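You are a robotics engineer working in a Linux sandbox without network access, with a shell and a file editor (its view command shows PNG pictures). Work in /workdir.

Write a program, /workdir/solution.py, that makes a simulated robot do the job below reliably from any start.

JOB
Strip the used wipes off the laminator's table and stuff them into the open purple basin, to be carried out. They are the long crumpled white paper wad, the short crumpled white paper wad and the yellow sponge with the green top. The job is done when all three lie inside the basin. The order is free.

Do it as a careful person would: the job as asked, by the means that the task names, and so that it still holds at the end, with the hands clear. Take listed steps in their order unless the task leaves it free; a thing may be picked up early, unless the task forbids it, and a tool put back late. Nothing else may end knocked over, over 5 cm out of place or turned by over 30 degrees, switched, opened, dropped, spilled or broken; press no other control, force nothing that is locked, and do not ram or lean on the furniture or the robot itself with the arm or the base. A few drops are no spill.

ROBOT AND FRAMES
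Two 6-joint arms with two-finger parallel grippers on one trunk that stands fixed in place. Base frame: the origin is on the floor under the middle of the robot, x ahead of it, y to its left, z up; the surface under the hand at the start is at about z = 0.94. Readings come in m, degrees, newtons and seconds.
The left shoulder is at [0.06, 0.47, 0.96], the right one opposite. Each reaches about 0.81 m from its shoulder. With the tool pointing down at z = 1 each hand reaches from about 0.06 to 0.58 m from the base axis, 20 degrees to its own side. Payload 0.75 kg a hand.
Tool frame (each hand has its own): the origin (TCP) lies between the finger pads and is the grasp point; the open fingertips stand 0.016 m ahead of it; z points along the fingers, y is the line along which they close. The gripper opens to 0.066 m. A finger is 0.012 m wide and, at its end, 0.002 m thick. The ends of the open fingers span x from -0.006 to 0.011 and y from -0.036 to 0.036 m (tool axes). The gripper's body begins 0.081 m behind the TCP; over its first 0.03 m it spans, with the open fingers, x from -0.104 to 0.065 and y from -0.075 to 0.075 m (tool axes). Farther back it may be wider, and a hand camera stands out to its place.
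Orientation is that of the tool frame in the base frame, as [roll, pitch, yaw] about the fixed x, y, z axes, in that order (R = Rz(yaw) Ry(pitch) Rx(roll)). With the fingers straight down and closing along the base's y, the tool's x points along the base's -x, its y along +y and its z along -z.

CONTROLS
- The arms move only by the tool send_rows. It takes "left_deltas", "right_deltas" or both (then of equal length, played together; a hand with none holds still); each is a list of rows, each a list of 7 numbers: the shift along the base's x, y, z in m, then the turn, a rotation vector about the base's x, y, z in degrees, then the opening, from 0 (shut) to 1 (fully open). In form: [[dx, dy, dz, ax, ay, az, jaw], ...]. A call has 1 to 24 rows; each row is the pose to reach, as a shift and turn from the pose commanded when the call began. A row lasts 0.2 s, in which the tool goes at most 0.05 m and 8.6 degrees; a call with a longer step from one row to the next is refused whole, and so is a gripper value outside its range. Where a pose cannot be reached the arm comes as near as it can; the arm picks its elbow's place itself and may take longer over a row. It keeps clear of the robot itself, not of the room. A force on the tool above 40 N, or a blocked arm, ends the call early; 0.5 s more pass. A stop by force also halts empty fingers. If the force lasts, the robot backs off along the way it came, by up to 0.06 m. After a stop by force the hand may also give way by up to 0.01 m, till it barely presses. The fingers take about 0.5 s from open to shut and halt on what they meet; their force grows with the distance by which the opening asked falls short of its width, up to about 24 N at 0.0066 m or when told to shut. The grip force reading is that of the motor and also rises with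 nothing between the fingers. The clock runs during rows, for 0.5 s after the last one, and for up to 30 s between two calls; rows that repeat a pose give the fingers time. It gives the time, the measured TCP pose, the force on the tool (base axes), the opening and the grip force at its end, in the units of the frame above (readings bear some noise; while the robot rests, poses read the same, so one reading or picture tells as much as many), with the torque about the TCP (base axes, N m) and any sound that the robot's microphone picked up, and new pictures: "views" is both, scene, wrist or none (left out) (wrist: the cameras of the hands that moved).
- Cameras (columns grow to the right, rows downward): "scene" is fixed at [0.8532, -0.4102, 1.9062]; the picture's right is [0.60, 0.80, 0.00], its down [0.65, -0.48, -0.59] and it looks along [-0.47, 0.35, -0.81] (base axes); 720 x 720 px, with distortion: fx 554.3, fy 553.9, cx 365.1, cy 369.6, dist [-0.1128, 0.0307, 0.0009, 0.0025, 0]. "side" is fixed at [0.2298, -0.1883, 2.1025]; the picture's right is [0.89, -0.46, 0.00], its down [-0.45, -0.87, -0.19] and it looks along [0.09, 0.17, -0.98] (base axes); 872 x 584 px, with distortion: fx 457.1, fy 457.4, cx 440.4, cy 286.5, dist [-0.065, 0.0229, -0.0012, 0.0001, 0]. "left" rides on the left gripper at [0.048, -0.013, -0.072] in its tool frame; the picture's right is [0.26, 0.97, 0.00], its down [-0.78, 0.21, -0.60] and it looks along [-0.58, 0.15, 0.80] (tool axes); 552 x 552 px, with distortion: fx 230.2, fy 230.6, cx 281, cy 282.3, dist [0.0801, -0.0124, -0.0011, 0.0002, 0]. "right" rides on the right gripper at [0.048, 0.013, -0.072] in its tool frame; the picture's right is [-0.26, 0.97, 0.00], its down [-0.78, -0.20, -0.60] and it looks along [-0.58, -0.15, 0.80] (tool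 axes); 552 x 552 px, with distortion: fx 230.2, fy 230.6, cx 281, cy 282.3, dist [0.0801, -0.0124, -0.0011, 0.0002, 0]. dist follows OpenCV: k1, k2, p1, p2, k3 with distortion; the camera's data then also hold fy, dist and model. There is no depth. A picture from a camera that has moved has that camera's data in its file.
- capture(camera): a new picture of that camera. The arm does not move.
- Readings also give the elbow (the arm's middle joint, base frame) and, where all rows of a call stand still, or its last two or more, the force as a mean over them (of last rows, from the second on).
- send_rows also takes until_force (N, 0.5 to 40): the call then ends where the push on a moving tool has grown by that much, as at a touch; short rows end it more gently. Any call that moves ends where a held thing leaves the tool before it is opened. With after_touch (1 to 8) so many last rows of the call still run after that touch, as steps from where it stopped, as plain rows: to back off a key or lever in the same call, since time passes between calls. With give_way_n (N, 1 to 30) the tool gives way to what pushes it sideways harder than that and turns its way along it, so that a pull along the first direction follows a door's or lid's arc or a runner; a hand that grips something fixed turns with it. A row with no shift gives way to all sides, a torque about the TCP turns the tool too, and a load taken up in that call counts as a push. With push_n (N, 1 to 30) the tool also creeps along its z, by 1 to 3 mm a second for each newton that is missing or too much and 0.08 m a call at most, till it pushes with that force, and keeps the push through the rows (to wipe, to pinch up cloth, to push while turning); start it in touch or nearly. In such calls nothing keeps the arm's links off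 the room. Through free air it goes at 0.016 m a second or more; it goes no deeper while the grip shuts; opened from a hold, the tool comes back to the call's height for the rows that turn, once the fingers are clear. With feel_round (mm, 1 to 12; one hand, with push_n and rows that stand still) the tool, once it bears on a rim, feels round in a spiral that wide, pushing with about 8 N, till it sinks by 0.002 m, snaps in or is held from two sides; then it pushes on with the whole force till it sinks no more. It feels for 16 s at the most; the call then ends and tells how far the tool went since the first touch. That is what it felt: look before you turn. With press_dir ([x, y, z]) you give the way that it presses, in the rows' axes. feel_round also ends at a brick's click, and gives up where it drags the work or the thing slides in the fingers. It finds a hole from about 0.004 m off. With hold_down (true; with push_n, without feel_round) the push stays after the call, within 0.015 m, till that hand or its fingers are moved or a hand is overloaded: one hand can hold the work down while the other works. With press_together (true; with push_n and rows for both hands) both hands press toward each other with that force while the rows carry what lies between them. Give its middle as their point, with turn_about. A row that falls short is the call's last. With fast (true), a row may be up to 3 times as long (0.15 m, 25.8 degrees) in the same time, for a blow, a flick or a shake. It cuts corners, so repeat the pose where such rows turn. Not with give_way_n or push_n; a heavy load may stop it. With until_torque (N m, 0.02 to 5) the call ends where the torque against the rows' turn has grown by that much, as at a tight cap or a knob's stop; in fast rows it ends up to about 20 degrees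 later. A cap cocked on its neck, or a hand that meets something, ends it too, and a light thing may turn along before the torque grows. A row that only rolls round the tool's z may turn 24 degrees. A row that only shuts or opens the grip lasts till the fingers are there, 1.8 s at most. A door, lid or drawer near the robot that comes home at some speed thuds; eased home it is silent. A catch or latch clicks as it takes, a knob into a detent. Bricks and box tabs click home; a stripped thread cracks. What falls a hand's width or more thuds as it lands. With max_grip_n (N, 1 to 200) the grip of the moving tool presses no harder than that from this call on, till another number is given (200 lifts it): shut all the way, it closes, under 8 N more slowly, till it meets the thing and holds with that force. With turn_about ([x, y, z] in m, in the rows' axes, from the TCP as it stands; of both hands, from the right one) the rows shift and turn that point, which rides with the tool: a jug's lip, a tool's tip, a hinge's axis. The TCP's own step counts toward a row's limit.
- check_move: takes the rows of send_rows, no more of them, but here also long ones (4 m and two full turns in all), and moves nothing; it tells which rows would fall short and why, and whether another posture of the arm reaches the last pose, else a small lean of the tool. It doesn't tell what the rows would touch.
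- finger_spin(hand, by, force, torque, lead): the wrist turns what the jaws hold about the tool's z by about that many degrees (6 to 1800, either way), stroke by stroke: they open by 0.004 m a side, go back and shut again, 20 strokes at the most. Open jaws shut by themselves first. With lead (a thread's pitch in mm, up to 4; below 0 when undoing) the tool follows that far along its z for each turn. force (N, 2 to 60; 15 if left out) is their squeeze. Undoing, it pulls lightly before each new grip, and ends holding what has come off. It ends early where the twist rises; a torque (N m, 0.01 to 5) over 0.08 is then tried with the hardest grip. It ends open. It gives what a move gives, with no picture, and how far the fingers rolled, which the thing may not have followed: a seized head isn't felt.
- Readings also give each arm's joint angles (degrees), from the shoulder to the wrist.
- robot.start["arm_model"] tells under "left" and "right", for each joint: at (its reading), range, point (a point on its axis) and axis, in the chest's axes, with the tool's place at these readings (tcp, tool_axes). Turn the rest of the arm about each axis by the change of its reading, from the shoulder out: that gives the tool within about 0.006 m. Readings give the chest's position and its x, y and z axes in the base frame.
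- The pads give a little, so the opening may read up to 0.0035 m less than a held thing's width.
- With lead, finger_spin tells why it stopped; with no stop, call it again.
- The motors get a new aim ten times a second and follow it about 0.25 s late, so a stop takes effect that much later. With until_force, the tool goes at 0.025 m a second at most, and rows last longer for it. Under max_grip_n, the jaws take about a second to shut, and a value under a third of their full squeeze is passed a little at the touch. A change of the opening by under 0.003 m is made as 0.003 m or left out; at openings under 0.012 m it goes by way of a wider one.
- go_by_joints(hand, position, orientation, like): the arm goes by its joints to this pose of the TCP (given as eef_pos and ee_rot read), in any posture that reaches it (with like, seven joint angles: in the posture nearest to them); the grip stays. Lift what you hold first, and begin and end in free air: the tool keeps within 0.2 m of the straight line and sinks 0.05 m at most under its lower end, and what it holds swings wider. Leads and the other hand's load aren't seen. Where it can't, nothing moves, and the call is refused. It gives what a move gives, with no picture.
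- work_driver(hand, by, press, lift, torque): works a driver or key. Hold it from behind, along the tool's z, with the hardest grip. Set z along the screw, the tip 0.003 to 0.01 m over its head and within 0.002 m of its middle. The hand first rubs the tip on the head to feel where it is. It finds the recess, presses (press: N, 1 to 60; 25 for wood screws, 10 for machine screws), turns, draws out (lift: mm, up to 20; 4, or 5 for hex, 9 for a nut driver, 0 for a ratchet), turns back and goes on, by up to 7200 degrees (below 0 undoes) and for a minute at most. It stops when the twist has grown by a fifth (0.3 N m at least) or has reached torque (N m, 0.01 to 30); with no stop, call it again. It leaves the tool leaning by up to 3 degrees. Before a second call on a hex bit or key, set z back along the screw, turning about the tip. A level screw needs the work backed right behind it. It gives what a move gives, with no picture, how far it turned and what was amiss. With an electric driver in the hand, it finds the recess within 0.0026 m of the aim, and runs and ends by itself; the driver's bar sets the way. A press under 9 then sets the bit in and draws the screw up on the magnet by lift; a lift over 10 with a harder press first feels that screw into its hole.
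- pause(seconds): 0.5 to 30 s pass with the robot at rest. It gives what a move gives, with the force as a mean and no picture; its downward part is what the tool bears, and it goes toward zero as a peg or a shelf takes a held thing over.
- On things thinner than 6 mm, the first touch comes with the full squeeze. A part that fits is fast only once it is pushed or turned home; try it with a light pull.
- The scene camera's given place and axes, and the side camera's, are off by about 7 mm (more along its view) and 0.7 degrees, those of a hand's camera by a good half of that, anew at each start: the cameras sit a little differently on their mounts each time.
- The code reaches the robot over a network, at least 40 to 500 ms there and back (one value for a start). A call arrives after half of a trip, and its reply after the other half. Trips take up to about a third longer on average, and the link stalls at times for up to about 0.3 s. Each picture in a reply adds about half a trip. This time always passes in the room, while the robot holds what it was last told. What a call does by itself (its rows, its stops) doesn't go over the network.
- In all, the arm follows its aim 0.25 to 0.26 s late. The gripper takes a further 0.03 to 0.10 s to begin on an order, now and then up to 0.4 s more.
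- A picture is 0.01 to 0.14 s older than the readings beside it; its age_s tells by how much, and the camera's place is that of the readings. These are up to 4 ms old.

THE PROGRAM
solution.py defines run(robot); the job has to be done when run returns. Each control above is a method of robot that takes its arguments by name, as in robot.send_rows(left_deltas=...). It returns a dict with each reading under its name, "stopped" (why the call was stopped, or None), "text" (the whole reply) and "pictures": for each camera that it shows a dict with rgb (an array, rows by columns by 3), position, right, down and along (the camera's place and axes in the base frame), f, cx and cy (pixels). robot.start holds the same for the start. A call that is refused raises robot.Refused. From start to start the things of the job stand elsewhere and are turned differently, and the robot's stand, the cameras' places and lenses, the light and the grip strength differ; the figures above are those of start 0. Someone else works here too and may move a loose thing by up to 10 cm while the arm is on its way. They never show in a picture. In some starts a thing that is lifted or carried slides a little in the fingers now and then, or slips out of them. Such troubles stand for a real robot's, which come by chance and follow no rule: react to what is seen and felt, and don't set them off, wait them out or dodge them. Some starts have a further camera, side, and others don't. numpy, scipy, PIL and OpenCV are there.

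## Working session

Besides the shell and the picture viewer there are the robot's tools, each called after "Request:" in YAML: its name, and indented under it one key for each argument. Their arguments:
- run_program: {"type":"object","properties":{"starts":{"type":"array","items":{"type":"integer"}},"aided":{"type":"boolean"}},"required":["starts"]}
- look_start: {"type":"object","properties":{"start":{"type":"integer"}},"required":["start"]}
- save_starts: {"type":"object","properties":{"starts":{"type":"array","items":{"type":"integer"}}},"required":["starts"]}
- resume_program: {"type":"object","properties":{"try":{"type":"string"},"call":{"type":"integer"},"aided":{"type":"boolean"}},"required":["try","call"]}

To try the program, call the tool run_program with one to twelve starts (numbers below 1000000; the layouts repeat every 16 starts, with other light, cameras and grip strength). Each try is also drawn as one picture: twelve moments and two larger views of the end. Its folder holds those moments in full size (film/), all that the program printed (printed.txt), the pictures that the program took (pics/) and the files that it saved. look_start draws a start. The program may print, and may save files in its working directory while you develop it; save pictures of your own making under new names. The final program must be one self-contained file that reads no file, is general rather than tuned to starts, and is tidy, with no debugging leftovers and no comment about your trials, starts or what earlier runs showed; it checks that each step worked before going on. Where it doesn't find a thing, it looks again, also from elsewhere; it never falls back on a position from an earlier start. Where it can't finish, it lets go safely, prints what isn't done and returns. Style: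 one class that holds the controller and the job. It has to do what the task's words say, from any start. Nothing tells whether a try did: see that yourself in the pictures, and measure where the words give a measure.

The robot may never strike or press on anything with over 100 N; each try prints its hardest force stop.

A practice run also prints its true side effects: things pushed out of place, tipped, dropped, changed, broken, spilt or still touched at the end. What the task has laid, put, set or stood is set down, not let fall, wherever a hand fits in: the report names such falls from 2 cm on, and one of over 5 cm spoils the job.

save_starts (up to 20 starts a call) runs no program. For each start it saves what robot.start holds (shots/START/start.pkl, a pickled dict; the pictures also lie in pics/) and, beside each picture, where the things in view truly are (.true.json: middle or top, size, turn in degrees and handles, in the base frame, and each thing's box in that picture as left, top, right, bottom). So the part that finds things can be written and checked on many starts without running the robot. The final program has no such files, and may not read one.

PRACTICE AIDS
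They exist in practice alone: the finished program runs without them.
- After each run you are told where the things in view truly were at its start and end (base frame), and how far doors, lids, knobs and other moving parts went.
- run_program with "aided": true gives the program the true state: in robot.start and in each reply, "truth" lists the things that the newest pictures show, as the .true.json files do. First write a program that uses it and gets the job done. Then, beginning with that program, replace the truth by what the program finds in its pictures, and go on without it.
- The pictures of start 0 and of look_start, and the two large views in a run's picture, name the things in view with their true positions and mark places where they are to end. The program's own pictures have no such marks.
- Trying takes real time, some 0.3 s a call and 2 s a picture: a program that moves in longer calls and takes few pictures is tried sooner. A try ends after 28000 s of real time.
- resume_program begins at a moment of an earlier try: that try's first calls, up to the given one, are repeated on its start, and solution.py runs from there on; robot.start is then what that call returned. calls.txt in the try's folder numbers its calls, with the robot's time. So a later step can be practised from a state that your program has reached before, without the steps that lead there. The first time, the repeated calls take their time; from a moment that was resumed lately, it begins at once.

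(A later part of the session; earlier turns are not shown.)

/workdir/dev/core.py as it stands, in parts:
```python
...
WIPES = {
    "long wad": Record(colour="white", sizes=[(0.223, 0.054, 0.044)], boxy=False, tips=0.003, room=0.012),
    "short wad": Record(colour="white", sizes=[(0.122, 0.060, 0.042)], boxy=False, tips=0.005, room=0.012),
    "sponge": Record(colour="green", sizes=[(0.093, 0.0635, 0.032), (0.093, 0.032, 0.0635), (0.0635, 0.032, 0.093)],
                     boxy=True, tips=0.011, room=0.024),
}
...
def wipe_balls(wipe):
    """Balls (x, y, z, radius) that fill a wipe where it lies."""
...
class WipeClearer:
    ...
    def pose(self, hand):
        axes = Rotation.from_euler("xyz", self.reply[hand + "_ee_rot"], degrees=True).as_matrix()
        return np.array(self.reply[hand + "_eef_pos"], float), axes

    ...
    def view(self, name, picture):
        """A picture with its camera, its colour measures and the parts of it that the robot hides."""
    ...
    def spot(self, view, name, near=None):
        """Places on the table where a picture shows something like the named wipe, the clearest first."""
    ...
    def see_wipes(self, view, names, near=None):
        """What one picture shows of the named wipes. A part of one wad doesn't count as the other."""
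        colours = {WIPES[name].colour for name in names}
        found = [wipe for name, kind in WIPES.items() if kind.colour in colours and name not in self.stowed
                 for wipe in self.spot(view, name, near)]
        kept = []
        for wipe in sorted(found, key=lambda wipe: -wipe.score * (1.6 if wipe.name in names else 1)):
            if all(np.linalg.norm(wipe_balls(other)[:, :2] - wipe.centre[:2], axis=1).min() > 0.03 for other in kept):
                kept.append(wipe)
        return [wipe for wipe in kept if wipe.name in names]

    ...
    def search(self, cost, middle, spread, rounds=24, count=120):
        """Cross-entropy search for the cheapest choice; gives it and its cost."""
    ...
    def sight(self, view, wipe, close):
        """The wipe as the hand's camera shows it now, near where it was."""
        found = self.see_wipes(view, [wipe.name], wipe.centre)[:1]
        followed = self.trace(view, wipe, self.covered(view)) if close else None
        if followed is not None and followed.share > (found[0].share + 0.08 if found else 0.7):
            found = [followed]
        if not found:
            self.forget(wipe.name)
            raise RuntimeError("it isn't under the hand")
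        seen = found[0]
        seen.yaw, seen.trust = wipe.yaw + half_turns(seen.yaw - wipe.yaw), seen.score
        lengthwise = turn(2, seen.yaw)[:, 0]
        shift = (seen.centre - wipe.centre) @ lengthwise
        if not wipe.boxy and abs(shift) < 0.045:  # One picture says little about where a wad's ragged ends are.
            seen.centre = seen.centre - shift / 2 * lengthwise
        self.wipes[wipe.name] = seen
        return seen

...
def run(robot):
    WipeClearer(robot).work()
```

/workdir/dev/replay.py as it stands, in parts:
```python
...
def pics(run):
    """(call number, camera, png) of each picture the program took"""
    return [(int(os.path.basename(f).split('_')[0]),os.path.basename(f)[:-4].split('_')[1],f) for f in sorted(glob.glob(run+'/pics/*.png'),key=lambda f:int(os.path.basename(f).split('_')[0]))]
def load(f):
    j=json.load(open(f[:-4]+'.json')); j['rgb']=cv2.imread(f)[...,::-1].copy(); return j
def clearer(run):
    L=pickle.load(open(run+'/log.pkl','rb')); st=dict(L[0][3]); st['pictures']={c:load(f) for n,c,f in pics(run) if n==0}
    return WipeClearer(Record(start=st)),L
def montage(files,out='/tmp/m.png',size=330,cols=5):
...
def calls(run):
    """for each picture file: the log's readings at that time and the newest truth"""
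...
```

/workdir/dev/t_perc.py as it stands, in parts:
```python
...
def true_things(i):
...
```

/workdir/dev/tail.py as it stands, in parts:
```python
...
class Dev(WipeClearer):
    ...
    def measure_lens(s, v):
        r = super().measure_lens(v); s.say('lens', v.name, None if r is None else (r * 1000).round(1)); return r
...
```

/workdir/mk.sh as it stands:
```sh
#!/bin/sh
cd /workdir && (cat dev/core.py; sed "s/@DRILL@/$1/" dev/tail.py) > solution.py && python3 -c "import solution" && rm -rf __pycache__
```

```bash
cd /workdir && cat > dev/t_rank.py <<'EOF'
"""ranking of the long against the short wad in the left hand's pictures, on the first approach to each"""
import sys; sys.path.insert(0,'dev'); sys.path.insert(0,'.')
from replay import *
from t_perc import true_things
from multiprocessing import Pool
s0=pickle.load(open('shots/0/start.pkl','rb'))
def cam(p): return np.array(p['position']),np.array([p['right'],p['down'],p['along']]).T
def one(run):
    cv2.setNumThreads(1)
    T=true_things(int(run.split('start')[1])); P=pics(run); out=[]
    st=dict(s0); st['pictures']={c:load(f) for n,c,f in P if n==0}
    w=WipeClearer(Record(start=st)); w.pile[1]=T['pile'][1] if 'pile' in T else .5
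    t0,a0=w.pose('left'); c0,b0=cam(st['pictures']['left']); lens=(c0-t0)@a0; rel=a0.T@b0
    got={'long wad':0,'short wad':0}; first=True
    for n,c,f in P:
        if c!='left' or n==0: continue
        j=json.load(open(f[:-4]+'.json')); cc,b=cam(j); a=b@rel.T; t=cc-a@lens
        w.reply=dict(w.reply); w.reply['left_eef_pos']=t; w.reply['left_ee_rot']=Rotation.from_matrix(a).as_euler('xyz',degrees=True)
        if first: w.arms['left'].lens_shift=w.measure_lens(w.view('left',load(f))); first=False
        for name in got:
            d=(T[name][0]-t)@a
            if got[name]<3 and np.hypot(d[0],d[1])<.05 and d[2]<.21 and t[2]<1.14:
                got[name]+=1; v=w.view('left',load(f)); B=wipe_balls(Record(size=WIPES[name].sizes[0],centre=T[name][0],yaw=T[name][1],boxy=False))
                R={}
                for k in got:
                    F=[x for x in w.spot(v,k,T[name][0]) if np.linalg.norm(B[:,:2]-x.centre[:2],axis=1).min()<.04]
                    R[k]=(F[0].score,F[0].share,F[0].contrast) if F else (0,0,0)
                other=[k for k in got if k!=name][0]
                out.append((run[5:],n,name,round(d[2]*1000),R[name],R[other]))
    return out
if __name__=='__main__':
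    O=sum(Pool(2).map(one,sys.argv[1:]),[]); pickle.dump(O,open('/tmp/rank.pkl','wb'))
    for name in('long wad','short wad'):
        for far in(1,0):
            X=sorted([o for o in O if o[2]==name and (o[3]>135)==far],key=lambda o:o[4][0]/(o[5][0]+1e-3))
            print(name,'far' if far else 'close',len(X),'ratio',np.percentile([o[4][0]/(o[5][0]+1e-3) for o in X],[0,5,25,50]).round(2))
            for o in X[:5]: print('   ',*o[:2],o[3],np.round(o[4],2),np.round(o[5],2))
EOF
time python3 dev/t_rank.py runs/013_* runs/014_* runs/016_* runs/010_* runs/009_* 2>&1 | tail -40
```

```text
long wad far 34 ratio [0.85 0.94 1.21 1.6 ]
    016_start77518 9 188 [0.53 0.85 0.93] [0.63 0.86 1.  ]
    013_start6629 13 138 [0.62 0.88 0.91] [0.68 0.99 0.7 ]
    016_start56028 10 159 [0.38 0.78 1.2 ] [0.4  0.74 1.17]
    009_start302 14 187 [0.56 0.86 0.95] [0.58 0.83 0.99]
    009_start302 9 187 [0.57 0.86 0.94] [0.55 0.83 0.99]
long wad close 61 ratio [0.14 0.41 0.83 1.13]
    010_start2 14 58 [0.09 0.51 0.7 ] [0.65 0.9  0.91]
    016_start77518 16 85 [0.1  0.58 0.64] [0.62 0.9  0.84]
    016_start77518 13 123 [0.2  0.66 0.85] [0.78 0.94 0.95]
    013_start2209 14 60 [0.24 0.92 0.32] [0.6  0.86 0.93]
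    013_start6629 16 100 [0.37 0.76 0.85] [0.62 0.98 0.66]
short wad far 32 ratio [1.22 1.55 2.49 2.75]
    016_start33818 42 155 [0.42 0.75 1.16] [0.34 0.76 0.96]
    016_start22441 44 155 [0.54 0.81 1.18] [0.38 0.77 1.04]
    009_start205 47 161 [0.62 0.85 1.45] [0.37 0.77 0.99]
    016_start77518 42 156 [0.75 0.91 1.33] [0.37 0.77 1.02]
    016_start88543 44 165 [0.7  0.89 1.12] [0.33 0.74 1.  ]
short wad close 64 ratio [0.   2.63 3.32 6.46]
    016_start56028 57 57 [0 0 0] [0 0 0]
    013_start8839 45 94 [0.4  0.73 1.34] [0.2  0.63 0.96]
    010_start10 47 91 [0.46 0.77 1.23] [0.18 0.64 0.89]
    013_start2209 44 96 [0.7  0.89 1.38] [0.27 0.73 0.92]
    016_start66413 48 95 [1.   1.   1.39] [0.33 0.74 1.09]
real	0m20.346s
user	0m37.398s
sys	0m0.540s
```

```bash
cd /workdir && python3 - <<'EOF'
p='dev/core.py'; s=open(p).read()
def rep(a,b):
    global s
    assert s.count(a)==1,(s.count(a),a)
    s=s.replace(a,b)
rep("if found else 0.7)","if found else 0.55)")
rep("(1.6 if wipe.name in names else 1)","(2 if wipe.name in names else 1)")
open(p,'w').write(s)
EOF
python3 dev/t_44443.py | grep -E "^[0-9]|->" | paste - - ; python3 dev/t_sight.py runs/014_* runs/015_* runs/012_* 2>&1 | grep -E "long|FAIL" | cut -c1-120 | awk '{print}' | head -70; cp dev/core.py solution.py
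```

```text
009	  -> [0.689 0.448 0.962] 3.0 0.8246753246753247 4.345389 1.2083708
013	  -> [0.693 0.451 0.962] 4.0 0.7692307692307693 4.424651 1.2406521
016	  -> [0.699 0.454 0.962] 6.0 0.6728395061728395 4.424651 1.2406521
029	  -> [0.69  0.448 0.962] 4.0 0.825 4.402886 1.2096956
033	  -> [0.693 0.451 0.962] 4.0 0.7552447552447552 4.4196634 1.2341484
035	  -> [0.699 0.453 0.962] 6.0 0.6851851851851852 4.325892 0.83166194
171	  -> [0.689 0.447 0.962] 4.0 0.8333333333333334 4.3794208 1.2094426
175	  -> [0.692 0.451 0.962] 4.0 0.7482517482517482 4.4054737 1.2170275
177	  -> [0.698 0.454 0.962] 6.0 0.691358024691358 4.4054737 1.2170275
014_start13 8 long wad first err [-1. -0. -0.] -2 sh 0.98 w 0.054 
014_start13 12 long wad close err [-0.  3. -0.] -2 sh 0.98 w 0.054 
014_start13 14 long wad close err [ 0.  5. -0.] -3 sh 0.98 w 0.054 
014_start15 8 long wad first err [-5.  6. -0.] -2 sh 0.85 w 0.054 
014_start15 12 long wad close err [-1.  9. -0.] -1 sh 0.93 w 0.054 
014_start15 14 long wad close err [-3.  4. -0.] -2 sh 0.86 w 0.054 
014_start3 7 long wad first err [ 4. -5. -0.] -3 sh 0.92 w 0.054 
014_start3 11 long wad close err [ 3. -7. -0.] -3 sh 0.90 w 0.054 
014_start3 13 long wad close err [ 3. -8. -0.] -3 sh 0.89 w 0.054 
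014_start5524 7 long wad first err [-9. -8. -0.] 5 sh 0.94 w 0.054 
014_start5524 11 long wad close err [-7. -8. -0.] 6 sh 0.95 w 0.054 
014_start5524 13 long wad close err [-7. -8. -0.] 6 sh 0.95 w 0.054 
014_start5524 31 long wad first err [-8. -8. -0.] 6 sh 0.92 w 0.054 
014_start5524 35 long wad close err [-6. -8. -0.] 7 sh 0.95 w 0.054 
014_start5524 37 long wad close err [-6. -8. -0.] 7 sh 0.94 w 0.054 
014_start5524 46 long wad close err [-5. -9. -0.] 5 sh 0.88 w 0.054 
014_start5524 50 long wad close err [-4. -5. -0.] 5 sh 0.85 w 0.054 
014_start5524 52 long wad close err [-3. -5. -0.] 5 sh 0.84 w 0.054 
015_start20 12 long wad first err [-7. -7. -0.] 5 sh 0.95 w 0.054 
015_start20 15 long wad close err [-4. -8. -0.] 5 sh 0.86 w 0.054 
015_start20 17 long wad close err [ -3. -10.  -0.] 5 sh 0.88 w 0.054 
015_start20 26 long wad close err [-4. -6. -0.] 4 sh 0.88 w 0.054 
015_start20 29 long wad close err [-2. -7. -0.] 6 sh 0.83 w 0.054 
015_start20 31 long wad close err [-2. -3. -0.] 5 sh 0.84 w 0.054 
015_start9 9 long wad first err [ -1. -12.  -0.] 1 sh 0.84 w 0.054 
015_start9 12 long wad close err [ 0. -8. -0.] 1 sh 0.79 w 0.054 
015_start9 14 long wad close err [ -3. -10.  -0.] 1 sh 0.84 w 0.054 
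015_start9 17 long wad close err [-6. -3. -0.] 1 sh 0.79 w 0.054 
015_start9 19 long wad close err [-6.  0. -0.] 2 sh 0.76 w 0.054 
012_start15 7 long wad first err [-2.  4.  0.] -2 sh 0.97 w 0.054 
012_start15 10 long wad close err [-4.  9.  0.] -1 sh 0.96 w 0.054 
012_start15 13 long wad close err [ 0. 10. -0.] -1 sh 0.93 w 0.054 
012_start15 15 long wad close err [ 0.  8. -0.] -3 sh 0.93 w 0.054 
012_start15 33 long wad first err [-21.  27.  -0.] -3 sh 0.86 w 0.054 
012_start15 36 long wad close err [-14.  19.  -0.] -2 sh 0.84 w 0.054 
012_start15 39 long wad close err [-17.  21.  -0.] -3 sh 0.83 w 0.054 
012_start15 41 long wad close err [-9. 12. -0.] -2 sh 0.78 w 0.054 
012_start15 43 long wad close err [-10.  15.  -0.] -2 sh 0.96 w 0.054 TRACE
012_start15 45 long wad close err [-12.  16.  -0.] -2 sh 0.82 w 0.054 TRACE
runs/012_start15 93 short wad FAIL
runs/012_start15 96 short wad FAIL
runs/012_start15 99 short wad FAIL
runs/012_start15 102 short wad FAIL
012_start15 163 long wad first err [-5.  9. -0.] -2 sh 0.86 w 0.054 
012_start15 166 long wad close err [-6. 10. -0.] -2 sh 0.83 w 0.054 
012_start15 169 long wad close err [-11.  18.  -0.] -2 sh 0.82 w 0.054 
012_start15 171 long wad close err [-6. 10. -0.] -1 sh 0.77 w 0.054 
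012_start15 173 long wad close err [-9. 15. -0.] -2 sh 0.92 w 0.054 TRACE
012_start15 175 long wad close err [-3.  8. -0.] 0 sh 0.77 w 0.054 
012_start15 177 long wad close err [-10.  17.  -0.] -2 sh 0.86 w 0.054 
012_start15 180 long wad close err [-8. 14. -0.] -1 sh 0.86 w 0.054 
012_start15 183 long wad close err [-12.  19.  -0.] -2 sh 0.82 w 0.054 
012_start15 185 long wad close err [-7. 11. -0.] -1 sh 0.79 w 0.054 
012_start15 187 long wad close err [-1.  5. -0.] -6 sh 0.92 w 0.054 
012_start15 189 long wad close err [ 1.  2. -0.] -1 sh 0.78 w 0.054 TRACE
012_start15 200 long wad first err [-5. 10. -0.] -2 sh 0.89 w 0.054 
012_start15 203 long wad close err [-6. 10. -0.] -2 sh 0.84 w 0.054 
012_start15 206 long wad close err [-12.  18.  -0.] -2 sh 0.82 w 0.054 
012_start15 208 long wad close err [-7. 11. -0.] -1 sh 0.79 w 0.054 
012_start15 210 long wad close err [-9. 15. -0.] -2 sh 0.91 w 0.054 TRACE
012_start15 212 long wad close err [-3.  7. -0.] 0 sh 0.76 w 0.054 
012_start15 214 long wad close err [-10.  17.  -0.] -2 sh 0.85 w 0.054 
012_start15 217 long wad close err [-8. 14. -0.] -1 sh 0.85 w 0.054 
012_start15 220 long wad close err [-13.  20.  -0.] -2 sh 0.83 w 0.054 
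012_start15 222 long wad close err [-8. 12. -0.] -1 sh 0.76 w 0.054 
012_start15 224 long wad close err [-9. 16. -0.] -2 sh 0.90 w 0.054 TRACE
012_start15 226 long wad close err [-3.  8. -0.] -0 sh 0.76 w 0.054 
runs/012_start15 240 short wad FAIL
runs/012_start15 243 short wad FAIL
runs/012_start15 246 short wad FAIL
```

Request:
run_program:
  starts: [44443]

```text
start 44443: the program ran to its end; ended at 164 s after 88 calls; force stops 0; side effects: none; picture: runs/017_start44443/film.png
truly, at the start (base frame, m): crumpled paper wad middle [0.446, 0.352, 0.961], turned -124.0 degrees; purple plastic basin middle [0.485, 0.047, 1.003], turned -90.0 degrees; crumpled paper wad middle [0.694, 0.455, 0.962], turned 4.0 degrees; sponge middle [0.442, -0.311, 0.956]; paper slip middle [0.359, 0.688, 0.94], its own corners [[0.354, 0.708, 0.94], [0.354, 0.668, 0.94], [0.365, 0.668, 0.94], [0.365, 0.708, 0.94]], 100% lying open; black foam pad middle [0.625, -0.44, 0.951]; emergency stop middle [0.382, 0.849, 0.969], slid to 0.0 (shut 0.0, open 0.007); flattened black plastic bag middle [0.622, -0.25, 0.943], its own corners [[0.507, -0.167, 0.94], [0.537, -0.36, 0.948], [0.738, -0.333, 0.94], [0.708, -0.14, 0.948]], 97% lying open
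truly, at the end (base frame, m): crumpled paper wad middle [0.525, 0.076, 0.965], turned 126.0 degrees; purple plastic basin middle [0.485, 0.047, 1.003], turned -90.0 degrees; crumpled paper wad middle [0.469, 0.049, 0.966], turned -49.0 degrees; sponge middle [0.496, 0.026, 1.001]; black foam pad middle [0.625, -0.44, 0.951]; flattened black plastic bag middle [0.622, -0.25, 0.943], its own corners [[0.507, -0.167, 0.94], [0.537, -0.36, 0.948], [0.738, -0.333, 0.94], [0.708, -0.14, 0.948]], 97% lying open
truly, parts that move: emergency stop slides from 0 (shut) to 7 (open) mm: 0 at the start, 0 to 0 on the way, 0 at the end; conveyor belt slides from -3 (shut) to 3 (open) mm: -0 at the start, -0 to -0 on the way, 0 at the end
All three wipes lie in the basin.
```

```bash
cd /workdir && grep -E "DRILL|=====|PRINT|wipes" runs/012_start15/dbg.txt | cut -c1-260 | head -30; python3 - <<'EOF'
import sys; sys.path.insert(0,'dev')
from replay import *
C={x.n:x for x in calls('runs/012_start15')}
for k in (93,96,240): print(k,[(t['centre'],t['size']) for t in C[k].truth if 'wad' in t['name']])
montage([C[k].file for k in (93,96,240)]+[C[max(k for k in C if k<93 and C[k].cam=='scene')].file],size=400,cols=4)
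EOF
```

```text
[  0   0.0] ===== long wad
[  1   0.0] wipes long wad [0.592 0.253] 57 t0.87 err [  2 -20   0] 1; short wad [0.332 0.201] 141 t0.71 err [ 2 -9  0] 6; sponge [ 0.431 -0.476] 14 t0.64 err [ -4 -13   0] -0; pile [0.38 0.39]
[  4   6.6] DRILL shift [-90  -3   0]
[ 25  41.2] DRILL drop long wad from [0.423 0.122 1.163] to {'centre': [0.467, 0.242, 0.962], 'yaw': -41.0, 'tilt': 0, 'n': 25} basin [0.383, -0.074, 1.003]
[ 25  41.2] PRINT Moving the long wad broke off: it slipped out of the fingers
[ 30  46.7] ===== long wad
[ 31  46.7] wipes short wad [0.329 0.201] 143 t0.75 err [ 3 -9  0] 6; sponge [ 0.431 -0.476] 14 t0.65 err [ -4 -13   0] -0; long wad [0.466 0.232] 140 t0.79 err [ -1 -10   0] 1; pile [0.38 0.39]
[ 55  81.2] DRILL drop long wad from [0.388 0.145 1.165] to {'centre': [0.469, 0.229, 0.962], 'yaw': -30.0, 'tilt': 0, 'n': 55} basin [0.383, -0.074, 1.003]
[ 55  81.2] PRINT Moving the long wad broke off: it slipped out of the fingers
[ 60  85.9] ===== short wad
[ 61  85.9] wipes short wad [0.327 0.201] 143 t0.73 err [  2 -10   0] 6; sponge [ 0.431 -0.476] 14 t0.65 err [ -4 -13   0] -0; long wad [0.469 0.217] 152 t0.90 err [  0 -12   0] 2; pile [0.38 0.39]
[ 61  85.9] DRILL shift [-34  56   0]
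[ 81 115.3] DRILL drop short wad from [0.324 0.155 1.141] to {'centre': [0.349, 0.226, 0.971], 'yaw': 56.0, 'tilt': 102, 'n': 81} basin [0.383, -0.074, 1.003]
[ 81 115.3] PRINT Moving the short wad broke off: it slipped out of the fingers
[ 86 119.9] ===== short wad
[ 87 119.9] wipes sponge [ 0.431 -0.476] 14 t0.65 err [ -4 -13   0] -0; long wad [0.481 0.228] 131 t0.80 err [  1 -10   0] 1; short wad [ 0.804 -0.273] 81 t0.56 err [ 455 -499  -10] 25; pile [0.38 0.39]
[103 152.0] PRINT Moving the short wad broke off: it doesn't stay in place
[108 158.8] ===== sponge
[109 158.8] wipes sponge [ 0.431 -0.476] 14 t0.65 err [ -4 -13   0] -0; long wad [0.48  0.228] 131 t0.85 err [  0 -10   0] 1; short wad [ 0.793 -0.261] 101 t0.80 err [ 444 -487  -10] 45; pile [0.38 0.39]
[109 158.8] DRILL shift [-92  -6   0]
[129 190.8] DRILL drop sponge from [ 0.405 -0.34   1.15 ] to {'centre': [0.424, -0.333, 0.956], 'n': 129, 'yaw': np.float64(-163.79097507219203)} basin [0.383, -0.074, 1.003]
[129 190.8] PRINT Moving the sponge broke off: it slipped out of the fingers
[134 196.0] ===== sponge
[135 196.0] wipes long wad [0.48  0.228] 131 t0.85 err [  0 -10   0] 1; short wad [ 0.793 -0.261] 101 t0.64 err [ 444 -487  -10] 45; sponge [ 0.42  -0.345] 16 t0.67 err [ -4 -12   0] -1; pile [0.38 0.39]
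[152 223.4] DRILL drop sponge from [ 0.404 -0.315  1.115] to {'centre': [0.423, -0.305, 0.956], 'n': 152, 'yaw': np.float64(-168.43986920578226)} basin [0.383, -0.074, 1.003]
[152 223.4] PRINT Moving the sponge broke off: it slipped out of the fingers
[157 228.5] ===== long wad
[158 228.5] wipes long wad [0.48  0.228] 131 t0.85 err [  0 -10   0] 1; short wad [ 0.804 -0.273] 81 t0.57 err [ 455 -499  -10] 25; sponge [ 0.419 -0.317] 11 t0.67 err [ -4 -12   0] -0; pile [0.38 0.39]
[189 270.6] PRINT Moving the long wad broke off: it doesn't stay in place
[197 283.6] ===== long wad
93 [([0.349, 0.226, 0.971], [0.125, 0.065, 0.042]), ([0.48, 0.238, 0.962], [0.223, 0.057, 0.045])]
96 [([0.349, 0.226, 0.971], [0.125, 0.065, 0.042]), ([0.48, 0.238, 0.962], [0.223, 0.057, 0.045])]
240 [([0.349, 0.226, 0.971], [0.125, 0.065, 0.042]), ([0.48, 0.238, 0.962], [0.223, 0.057, 0.045])]
```

View /tmp/m.png

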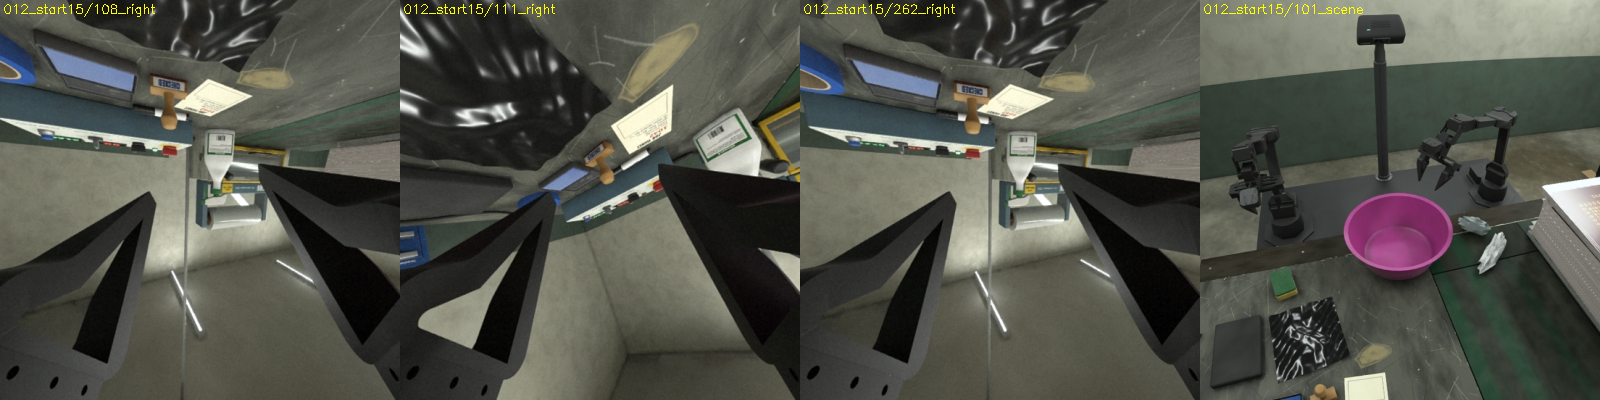

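```bash
cd /workdir && ./mk.sh "noside drop shift" && echo built
```

```text
built
```

Request:
run_program:
  starts: [15,10,14,13]
  aided: true

```text
start 15: the program ran to its end; ended at 431 s after 269 calls; force stops 0; side effects: none; picture: runs/018_start15/film.png
truly, at the start (base frame, m): crumpled paper wad middle [0.33, 0.21, 0.961], turned -45.0 degrees; purple plastic basin middle [0.383, -0.074, 1.003], turned -5.0 degrees; crumpled paper wad middle [0.59, 0.273, 0.962], turned 56.0 degrees; sponge middle [0.435, -0.463, 0.956]; paper slip middle [0.359, 0.538, 0.94], its own corners [[0.354, 0.558, 0.94], [0.354, 0.518, 0.94], [0.365, 0.518, 0.94], [0.365, 0.558, 0.94]], 100% lying open; emergency stop middle [0.382, 0.699, 0.969], slid to 0.0 (shut 0.0, open 0.007); speed knob middle [0.386, 0.766, 0.95], turned to 0.0 degrees (shut -135.0, open 135.0); flattened black plastic bag middle [0.622, -0.4, 0.943], its own corners [[0.507, -0.317, 0.94], [0.537, -0.51, 0.948], [0.738, -0.483, 0.94], [0.708, -0.29, 0.948]], 97% lying open; printed sheet middle [0.678, 0.587, 1.161], its own corners [[0.425, 0.78, 1.162], [0.412, 0.411, 1.161], [0.931, 0.393, 1.161], [0.944, 0.762, 1.162]], 100% lying open; printed sheet middle [0.676, 0.598, 1.162], its own corners [[0.421, 0.79, 1.163], [0.411, 0.42, 1.162], [0.931, 0.406, 1.162], [0.941, 0.776, 1.163]], 100% lying open; printed sheet middle [0.677, 0.598, 1.161], its own corners [[0.421, 0.789, 1.161], [0.413, 0.419, 1.16], [0.933, 0.408, 1.16], [0.941, 0.778, 1.161]], 100% lying open; printed sheet middle [0.68, 0.59, 1.161], its own corners [[0.429, 0.787, 1.161], [0.412, 0.417, 1.16], [0.931, 0.394, 1.16], [0.948, 0.764, 1.161]], 100% lying open; printed sheet middle [0.68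, 0.592, 1.162], its own corners [[0.421, 0.779, 1.163], [0.419, 0.409, 1.162], [0.939, 0.406, 1.162], [0.941, 0.776, 1.163]], 100% lying open; stack of printed sheets middle [0.678, 0.598, 1.144], turned -91.0 degrees; black foam pad middle [0.625, -0.59, 0.951]; printed sheet middle [0.686, 0.595, 1.162], its own corners [[0.436, 0.794, 1.162], [0.417, 0.424, 1.161], [0.936, 0.397, 1.161], [0.955, 0.767, 1.162]], 100% lying open
truly, at the end (base frame, m): crumpled paper wad middle [0.451, -0.069, 0.965], turned -48.0 degrees; purple plastic basin middle [0.383, -0.074, 1.003], turned -5.0 degrees; crumpled paper wad middle [0.375, -0.073, 0.966], turned -49.0 degrees; sponge middle [0.35, -0.128, 0.983]; paper slip middle [0.359, 0.538, 0.94], its own corners [[0.354, 0.558, 0.94], [0.354, 0.518, 0.94], [0.365, 0.518, 0.94], [0.365, 0.558, 0.94]], 100% lying open; emergency stop middle [0.382, 0.699, 0.969], slid to 0.0 (shut 0.0, open 0.007); flattened black plastic bag middle [0.622, -0.4, 0.943], its own corners [[0.507, -0.317, 0.94], [0.537, -0.51, 0.948], [0.738, -0.483, 0.94], [0.708, -0.29, 0.948]], 97% lying open; printed sheet middle [0.678, 0.587, 1.161], its own corners [[0.425, 0.78, 1.162], [0.412, 0.411, 1.161], [0.931, 0.393, 1.161], [0.944, 0.762, 1.162]], 100% lying open; printed sheet middle [0.676, 0.598, 1.162], its own corners [[0.421, 0.79, 1.163], [0.411, 0.42, 1.162], [0.931, 0.406, 1.162], [0.941, 0.776, 1.163]], 100% lying open; printed sheet middle [0.68, 0.592, 1.162], its own corners [[0.421, 0.779, 1.163], [0.419, 0.409, 1.162], [0.939, 0.406, 1.162], [0.941, 0.776, 1.163]], 100% lying open; stack of printed sheets middle [0.678, 0.598, 1.144], turned -91.0 degrees; black foam pad middle [0.625, -0.59, 0.951]; waste paper pad middle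 [0.649, 0.558, 0.942], turned -91.0 degrees; stack of printed sheets middle [0.706, 0.594, 1.113], turned -90.0 degrees; waste paper pad middle [0.672, 0.556, 0.966], turned -91.0 degrees; stack of printed sheets middle [0.709, 0.593, 1.081], turned -90.0 degrees
truly, parts that move: emergency stop slides from 0 (shut) to 7 (open) mm: 0 at the start, 0 to 0 on the way, 0 at the end; speed knob turns from -135 (shut) to 135 (open) degrees: 0 at the start, 0 to 0 on the way, 0 at the end; red stop button slides from 0 (shut) to 5 (open) mm: -0 at the start, -0 to -0 on the way, -0 at the end
Moving the long wad broke off: it slipped out of the fingers
Moving the long wad broke off: it slipped out of the fingers
Moving the short wad broke off: it slipped out of the fingers
Moving the short wad broke off: it slipped out of the fingers
Moving the sponge broke off: it slipped out of the fingers
Moving the sponge broke off: it slipped out of the fingers
All three wipes lie in the basin.

start 10: the program ran to its end; ended at 392 s after 251 calls; force stops 0; side effects: none; picture: runs/018_start10/film.png
truly, at the start (base frame, m): crumpled paper wad middle [0.412, 0.368, 0.961], turned 98.0 degrees; purple plastic basin middle [0.521, -0.008, 1.003], turned 2.0 degrees; crumpled paper wad middle [0.693, 0.297, 0.962], turned 160.0 degrees; sponge middle [0.4, -0.362, 0.956]; paper slip middle [0.409, 0.638, 0.94], its own corners [[0.404, 0.658, 0.94], [0.404, 0.618, 0.94], [0.415, 0.618, 0.94], [0.415, 0.658, 0.94]], 100% lying open; emergency stop middle [0.432, 0.799, 0.969], slid to 0.0 (shut 0.0, open 0.007); black foam pad middle [0.675, -0.49, 0.951]
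truly, at the end (base frame, m): crumpled paper wad middle [0.457, -0.073, 0.966], turned -61.0 degrees; purple plastic basin middle [0.521, -0.008, 1.003], turned 2.0 degrees; crumpled paper wad middle [0.544, -0.006, 0.966], turned 110.0 degrees; sponge middle [0.515, -0.029, 0.997]; paper slip middle [0.409, 0.638, 0.94], its own corners [[0.404, 0.658, 0.94], [0.404, 0.618, 0.94], [0.415, 0.618, 0.94], [0.415, 0.658, 0.94]], 100% lying open; emergency stop middle [0.432, 0.799, 0.969], slid to 0.0 (shut 0.0, open 0.007); black foam pad middle [0.675, -0.49, 0.951]
truly, parts that move: emergency stop slides from 0 (shut) to 7 (open) mm: 0 at the start, 0 to 0 on the way, 0 at the end; conveyor belt slides from -3 (shut) to 3 (open) mm: -0 at the start, -0 to -0 on the way, -0 at the end
Moving the long wad broke off: it slipped out of the fingers
Moving the long wad broke off: it slipped out of the fingers
Moving the short wad broke off: it slipped out of the fingers
Moving the short wad broke off: it slipped out of the fingers
Moving the sponge broke off: it slipped out of the fingers
Moving the sponge broke off: it slipped out of the fingers
All three wipes lie in the basin.

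start 14: the program ran to its end; ended at 710 s after 370 calls; force stops 0; side effects: none; picture: runs/018_start14/film.png
truly, at the start (base frame, m): crumpled paper wad middle [0.406, 0.288, 0.961], turned 179.0 degrees; purple plastic basin middle [0.489, 0.032, 1.003], turned 169.0 degrees; crumpled paper wad middle [0.728, 0.347, 0.962], turned 154.0 degrees; sponge middle [0.437, -0.306, 0.956]; paper slip middle [0.409, 0.638, 0.94], its own corners [[0.404, 0.658, 0.94], [0.404, 0.618, 0.94], [0.415, 0.618, 0.94], [0.415, 0.658, 0.94]], 100% lying open; emergency stop middle [0.432, 0.799, 0.969], slid to 0.0 (shut 0.0, open 0.007); black foam pad middle [0.675, -0.49, 0.951]
truly, at the end (base frame, m): crumpled paper wad middle [0.379, 0.201, 0.962], turned -163.0 degrees; purple plastic basin middle [0.489, 0.032, 1.003], turned 169.0 degrees; crumpled paper wad middle [0.47, 0.017, 0.966], turned 140.0 degrees; sponge middle [0.558, 0.056, 0.977]; paper slip middle [0.409, 0.638, 0.94], its own corners [[0.404, 0.658, 0.94], [0.404, 0.618, 0.94], [0.415, 0.618, 0.94], [0.415, 0.658, 0.94]], 100% lying open; emergency stop middle [0.432, 0.799, 0.969], slid to 0.0 (shut 0.0, open 0.007); black foam pad middle [0.675, -0.49, 0.951]
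truly, parts that move: emergency stop slides from 0 (shut) to 7 (open) mm: 0 at the start, 0 to 0 on the way, 0 at the end; conveyor belt slides from -3 (shut) to 3 (open) mm: -0 at the start, -0 to -0 on the way, -0 at the end
Moving the long wad broke off: it slipped out of the fingers
Moving the short wad broke off: it slipped out of the fingers
Moving the short wad broke off: it slipped out of the fingers
Moving the sponge broke off: it slipped out of the fingers
Moving the sponge broke off: it slipped out of the fingers
Moving the short wad broke off: it doesn't stay in place
Moving the short wad broke off: it doesn't stay in place
Moving the sponge broke off: the fingers shut on nothing
Moving the sponge broke off: the hand can't get at it
Moving the short wad broke off: it doesn't stay in place
Moving the short wad broke off: it doesn't stay in place
Not done, not seen in the basin: short wad

start 13: the program ran to its end; ended at 538 s after 346 calls; force stops 0; side effects: none; picture: runs/018_start13/film.png
truly, at the start (base frame, m): crumpled paper wad middle [0.411, 0.307, 0.961], turned 148.0 degrees; purple plastic basin middle [0.535, -0.003, 1.003], turned -90.0 degrees; crumpled paper wad middle [0.635, 0.367, 0.962], turned -109.0 degrees; sponge middle [0.446, -0.28, 0.956]; paper slip middle [0.409, 0.638, 0.94], its own corners [[0.404, 0.658, 0.94], [0.404, 0.618, 0.94], [0.415, 0.618, 0.94], [0.415, 0.658, 0.94]], 100% lying open; emergency stop middle [0.432, 0.799, 0.969], slid to 0.0 (shut 0.0, open 0.007); black foam pad middle [0.675, -0.49, 0.951]
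truly, at the end (base frame, m): crumpled paper wad middle [0.558, -0.04, 0.964], turned 108.0 degrees; purple plastic basin middle [0.535, -0.004, 1.003], turned -90.0 degrees; crumpled paper wad middle [0.565, 0.224, 0.96], turned 148.0 degrees; sponge middle [0.524, 0.063, 0.961]; black foam pad middle [0.675, -0.49, 0.951]
truly, parts that move: emergency stop slides from 0 (shut) to 7 (open) mm: 0 at the start, 0 to 0 on the way, 0 at the end; conveyor belt slides from -3 (shut) to 3 (open) mm: 0 at the start, 0 to 0 on the way, 0 at the end
Moving the long wad broke off: it slipped out of the fingers
Moving the long wad broke off: it isn't under the hand
Moving the short wad broke off: it slipped out of the fingers
Moving the short wad broke off: it slipped out of the fingers
Moving the sponge broke off: it slipped out of the fingers
Moving the sponge broke off: it slipped out of the fingers
Moving the long wad broke off: it slipped out of the fingers
Moving the long wad broke off: it isn't under the hand
Moving the long wad broke off: it isn't under the hand
Moving the long wad broke off: it isn't under the hand
Not done, not seen in the basin: long wad
```

```bash
cd /workdir && cp dev/core.py solution.py; grep -E "DRILL|=====|PRINT|sight|grasp|jaws 0" runs/018_start14/dbg.txt | cut -c1-170 | awk '/DRILL drop short/{c++} c>=2' | grep -v "sight sponge" | head -48; echo; grep -E "DRILL|=====|PRINT|sight long|wipes" runs/018_start13/dbg.txt | sed -E 's/(short wad|sponge) \[[^;]*;//g' | cut -c1-170 | grep -v "=====\|wipes  *pile" | tail -32
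```

```text
[ 73 123.1] DRILL drop short wad from [0.37  0.283 1.097] to {'centre': [0.394, 0.204, 0.962], 'yaw': -163.0, 'tilt': 161, 'n': 73} basin [0.489, 0.032, 1.003]
[ 73 123.1] PRINT Moving the short wad broke off: it slipped out of the fingers
[ 78 130.2] ===== sponge
[ 83 143.7] DRILL shift [-26 -44   0]
[ 93 159.8] grasp right -3 [-0. 19. -0.]
[ 96 167.2] jaws 0 0.0274 12.7
[103 180.0] DRILL drop sponge from [ 0.448 -0.239  1.141] to {'centre': [0.474, -0.24, 0.956], 'n': 103, 'yaw': np.float64(-144.53663575845943)} basin [0.489, 0.032, 1.00
[103 180.0] PRINT Moving the sponge broke off: it slipped out of the fingers
[108 186.1] ===== sponge
[119 205.2] grasp right -3 [-0. 20. -0.]
[122 212.8] jaws 0 0.0247 12.6
[129 224.9] DRILL drop sponge from [ 0.467 -0.222  1.107] to {'centre': [0.415, -0.153, 0.973], 'n': 129, 'yaw': np.float64(136.7357045889284)} basin [0.489, 0.032, 1.003
[129 224.9] PRINT Moving the sponge broke off: it slipped out of the fingers
[134 230.8] ===== short wad
[141 248.3] sight short wad [0.456 0.211 0.961] 18 c1.03 sh0.83 h0.042 err [62  7 -1] 1 in tool [-52  22 287]
[145 259.8] sight short wad [0.397 0.223 0.961] 25 c1.31 sh0.65 h0.042 err [ 3 19 -1] 8 in tool [-61 -47 217]
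[149 271.9] sight short wad [0.448 0.217 0.961] 10 c1.05 sh0.89 h0.042 err [54 13 -1] -7 in tool [-42 -16 270]
[152 276.1] sight short wad [0.437 0.211 0.961] 22 c1.54 sh0.83 h0.042 err [43  7 -1] 5 in tool [ -1   0 239]
[154 279.7] sight short wad [0.441 0.209 0.961] -2 c0.81 sh0.83 h0.042 err [47  5 -1] -19 in tool [-20   6 153]
[156 282.7] sight short wad [0.418 0.215 0.961] 17 c1.47 sh0.97 h0.042 err [24 11 -1] 0 in tool [  7   4 100]
[156 282.7] PRINT Moving the short wad broke off: it doesn't stay in place
[161 291.8] jaws 0 0.0 9.4
[164 297.6] ===== short wad
[180 332.7] sight short wad [0.428 0.203 0.961] 18 c1.10 sh0.82 h0.042 err [34 -1 -1] 1 in tool [-27   0 254]
[182 336.4] sight short wad [0.438 0.218 0.961] -1 c0.88 sh0.82 h0.042 err [44 14 -1] -18 in tool [-23  16 153]
[185 340.4] sight short wad [0.431 0.212 0.961] 20 c1.56 sh0.90 h0.042 err [37  8 -1] 3 in tool [ -7  -6 243]
[188 343.9] sight short wad [0.444 0.202 0.961] 24 c1.03 sh0.79 h0.042 err [50 -2 -1] 7 in tool [-27  -4 264]
[190 347.6] sight short wad [0.447 0.212 0.961] -5 c0.86 sh0.84 h0.042 err [53  8 -1] -22 in tool [-23  17 165]
[193 351.4] sight short wad [0.437 0.211 0.961] 21 c1.52 sh0.86 h0.042 err [43  7 -1] 4 in tool [ -8   0 251]
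[193 351.4] PRINT Moving the short wad broke off: it doesn't stay in place
[198 358.8] ===== sponge
[216 396.8] grasp left 5 [181.  45.  -3.]
[219 408.3] jaws 0 0.0 5.7
[220 408.3] PRINT Moving the sponge broke off: the fingers shut on nothing
[225 417.3] jaws 0 0.0 25.8
[228 423.7] ===== sponge
[244 454.1] PRINT Moving the sponge broke off: the hand can't get at it
[249 463.5] ===== short wad
[265 497.8] sight short wad [0.41  0.206 0.961] 13 c1.11 sh0.88 h0.042 err [31  5 -1] -4 in tool [-24   2 246]
[267 501.4] sight short wad [0.416 0.209 0.961] 7 c0.88 sh0.76 h0.042 err [37  8 -1] -10 in tool [-18   4 146]
[269 504.1] sight short wad [0.421 0.202 0.961] -22 c0.89 sh0.83 h0.042 err [42  1 -1] -39 in tool [-10  -5 104]
[272 508.4] sight short wad [0.408 0.21  0.961] 19 c1.72 sh0.92 h0.042 err [29  9 -1] 2 in tool [  1  -1 210]
[275 512.6] sight short wad [0.422 0.201 0.961] 21 c1.05 sh0.79 h0.042 err [43  0 -1] 4 in tool [-27  -3 246]
[277 516.0] sight short wad [0.421 0.209 0.961] 7 c0.88 sh0.84 h0.042 err [42  8 -1] -10 in tool [-15  14 148]
[279 518.7] sight short wad [0.422 0.2   0.961] -18 c0.83 sh0.84 h0.042 err [43 -1 -1] -35 in tool [ -8  -4 111]
[282 522.7] sight short wad [0.409 0.209 0.961] 21 c1.70 sh0.86 h0.042 err [30  8 -1] 4 in tool [  1   5 216]
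[282 522.7] PRINT Moving the short wad broke off: it doesn't stay in place
[287 529.1] ===== short wad

[165 253.0] sight long wad [0.592 0.272 0.962] 161 c1.24 sh0.99 h0.044 err [ 7  1 -2] -3 in tool [-17  -1 152]
[167 255.4] sight long wad [0.594 0.271 0.962] 161 c1.24 sh0.97 h0.044 err [ 9  0 -2] -3 in tool [-18   0  94]
[169 257.4] sight long wad [0.597 0.27  0.962] 161 c1.10 sh0.99 h0.044 err [12 -1 -2] -3 in tool [-17  -2  60]
[179 273.8] DRILL drop long wad from [0.552 0.234 1.116] to {'centre': [0.561, 0.225, 0.96], 'yaw': 151.0, 'tilt': 159, 'n': 179} basin [0.535, -0.004, 1.003]
[179 273.8] PRINT Moving the long wad broke off: it slipped out of the fingers
[185 278.6] wipes   long wad [0.57  0.222] 152 t0.23 err [ 9 -3  2] 1; pile [0.38 0.51]
[188 283.8] wipes   long wad [0.57 0.22] 152 t0.50 err [ 9 -5  2] 1; pile [0.38 0.51]
[191 290.4] PRINT Moving the long wad broke off: it isn't under the hand
[197 295.3] wipes   long wad [0.57  0.222] 152 t0.12 err [ 9 -3  2] 1; pile [0.38 0.51]
[236 357.4] wipes  long wad [0.575 0.22 ] 149 t0.21 err [10 -4  2] 1; pile [0.38 0.51]
[266 409.1] wipes long wad [0.575 0.22 ] 149 t0.21 err [10 -4  2] 1; pile [0.38 0.51]
[269 413.2] wipes long wad [0.575 0.22 ] 149 t0.21 err [10 -4  2] 1; pile [0.38 0.51]
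[272 416.9] wipes long wad [0.575 0.22 ] 149 t0.20 err [10 -4  2] 1; pile [0.38 0.51]
[275 420.9] wipes long wad [0.576 0.22 ] 149 t0.21 err [11 -4  2] 1; pile [0.38 0.51]
[278 426.6] wipes long wad [0.576 0.22 ] 149 t0.21 err [11 -4  2] 1; pile [0.38 0.51]
[284 440.3] wipes long wad [0.574 0.217] 147 t0.33 err [ 9 -7  2] -1; pile [0.38 0.51]
[287 443.8] wipes long wad [0.574 0.217] 147 t0.26 err [ 9 -7  2] -1; pile [0.38 0.51]
[290 447.4] wipes long wad [0.578 0.217] 149 t0.30 err [13 -7  2] 1; pile [0.38 0.51]
[293 451.0] wipes long wad [0.578 0.217] 149 t0.24 err [13 -7  2] 1; pile [0.38 0.51]
[296 456.6] PRINT Moving the long wad broke off: it isn't under the hand
[302 461.4] wipes long wad [0.575 0.22 ] 149 t0.11 err [10 -4  2] 1; pile [0.38 0.51]
[305 465.5] wipes long wad [0.573 0.218] 147 t0.16 err [ 8 -6  2] -1; pile [0.38 0.51]
[308 469.2] wipes long wad [0.573 0.218] 147 t0.13 err [ 8 -6  2] -1; pile [0.38 0.51]
[311 472.8] wipes long wad [0.578 0.217] 149 t0.17 err [13 -7  2] 1; pile [0.38 0.51]
[314 476.4] wipes long wad [ 0.465 -0.707] 195 t0.16 err [-100 -931    2] 47; pile [0.38 0.51]
[320 490.1] wipes long wad [ 0.465 -0.707] 195 t0.13 err [-100 -931    2] 47; pile [0.38 0.51]
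[323 493.9] wipes long wad [0.576 0.22 ] 149 t0.10 err [11 -4  2] 1; pile [0.38 0.51]
[326 498.0] wipes long wad [0.576 0.22 ] 149 t0.10 err [11 -4  2] 1; pile [0.38 0.51]
[329 503.9] wipes long wad [0.575 0.212] -33 t0.16 err [ 10 -12   2] -1; pile [0.38 0.51]
[335 518.0] sight long wad [0.574 0.22  0.962] -33 c1.44 sh0.92 h0.044 err [ 9 -4  2] -1 in tool [-20   6 173]
[337 520.5] PRINT Moving the long wad broke off: it isn't under the hand
[346 537.6] PRINT Not done, not seen in the basin: long wad
```

```bash
cd /workdir && cat > dev/t_18.py <<'EOF'
import sys; sys.path.insert(0,'dev')
from replay import *
import core
of,oi=core.fit,core.iqr
run='runs/018_start13'; c,L=clearer(run); C={x.n:x for x in calls(run)}; c.pile[1]=.51
import re
t=open(run+'/dbg.txt').read(); c.arms['left'].lens_shift=np.array([float(x) for x in re.search(r'lens left \[(.*?)\]',t)[1].split()])/1000
ks=[int(m[1]) for m in re.finditer(r'\[\s*(\d+) +[\d.]+\] PRINT Moving the long wad broke off: it isn',t)]
ks=[max(k for k in C if k<=n and C[k].cam=='left') for n in ks]; print(ks); F=[]
def f2(*a):
    x=of(*a); print('      fit share %.2f'%x[1],x[0][:4]); return x
def i2(a):
    x=oi(a); print('      iqr %.3f'%x,len(a),'p5-95 %.3f'%np.ptp(np.percentile(a,[5,95]))); return x
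core.fit=f2; core.iqr=i2
for k in ks:
    x=C[k]; c.reply=x.reply; v=c.view('left',load(x.file)); T=[q for q in x.truth if 'wad' in q['name'] and max(q['size'])>.18][0]; print(k,T['centre'],T['tilt']); F.append(x.file)
    print([(w.centre,round(w.score,2)) for w in c.spot(v,'long wad',np.array(T['centre']))])
C={x.n:x for x in calls('runs/018_start14')}
F+=[C[max(k for k in C if k<=n and C[k].cam=='left')].file for n in (145,152,154,156)]
montage(F,size=400,cols=4)
EOF
python3 dev/t_18.py; grep -E "  move" runs/018_start14/dbg.txt | awk -F'[][]' '$2+0>=138 && $2+0<=157' | cut -c1-140
```

```text
[45, 190, 295, 337]
45 [0.582, 0.269, 0.96] 159
      iqr 0.012 12157 p5-95 0.210
[]
190 [0.561, 0.225, 0.96] 159
      iqr 0.002 11963 p5-95 0.208
[]
295 [0.565, 0.224, 0.96] 159
      iqr 0.006 8657 p5-95 0.341
[]
337 [0.565, 0.224, 0.96] 159
      iqr 0.042 13422 p5-95 0.261
[]
[138 243.1]   move left [0.396 0.128 1.156] off [ 5 -2 -5] [ 0.3  1.5 -1.2 -0.1  0.7  0.1] el 57 F 21
[140 248.3]   move left [0.203 0.198 1.108] off [0 2 4] [-0.  -0.6 -0.2  0.   0.4  0.3] el 56 F 14
[144 259.8]   move left [0.521 0.352 1.105] off [ 3  1 -4] [ 0.   1.7 -2.  -0.4  1.3 -0.5] el 33 F 22
[148 271.9]   move left [0.219 0.193 1.108] off [-2  0  4] [-0.1 -0.2 -0.8 -0.6  0.6  0.2] el 31 F 14
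[151 276.1]   move left [0.258 0.271 1.108] off [0 2 4] [-0.1 -0.7 -0.   0.2  0.1 -0.1] el 94 F 12
[154 279.7]   move left [0.31  0.213 1.043] off [ 1 -2 -6] [ 0.   1.1  0.1  0.4 -0.3 -0.5] el 113 F 12
[156 282.7]   move left [0.353 0.25  1.029] off [-1  1  5] [-0.2 -0.8 -0.1  0.5  0.4 -0.5] el 115 F 14
```

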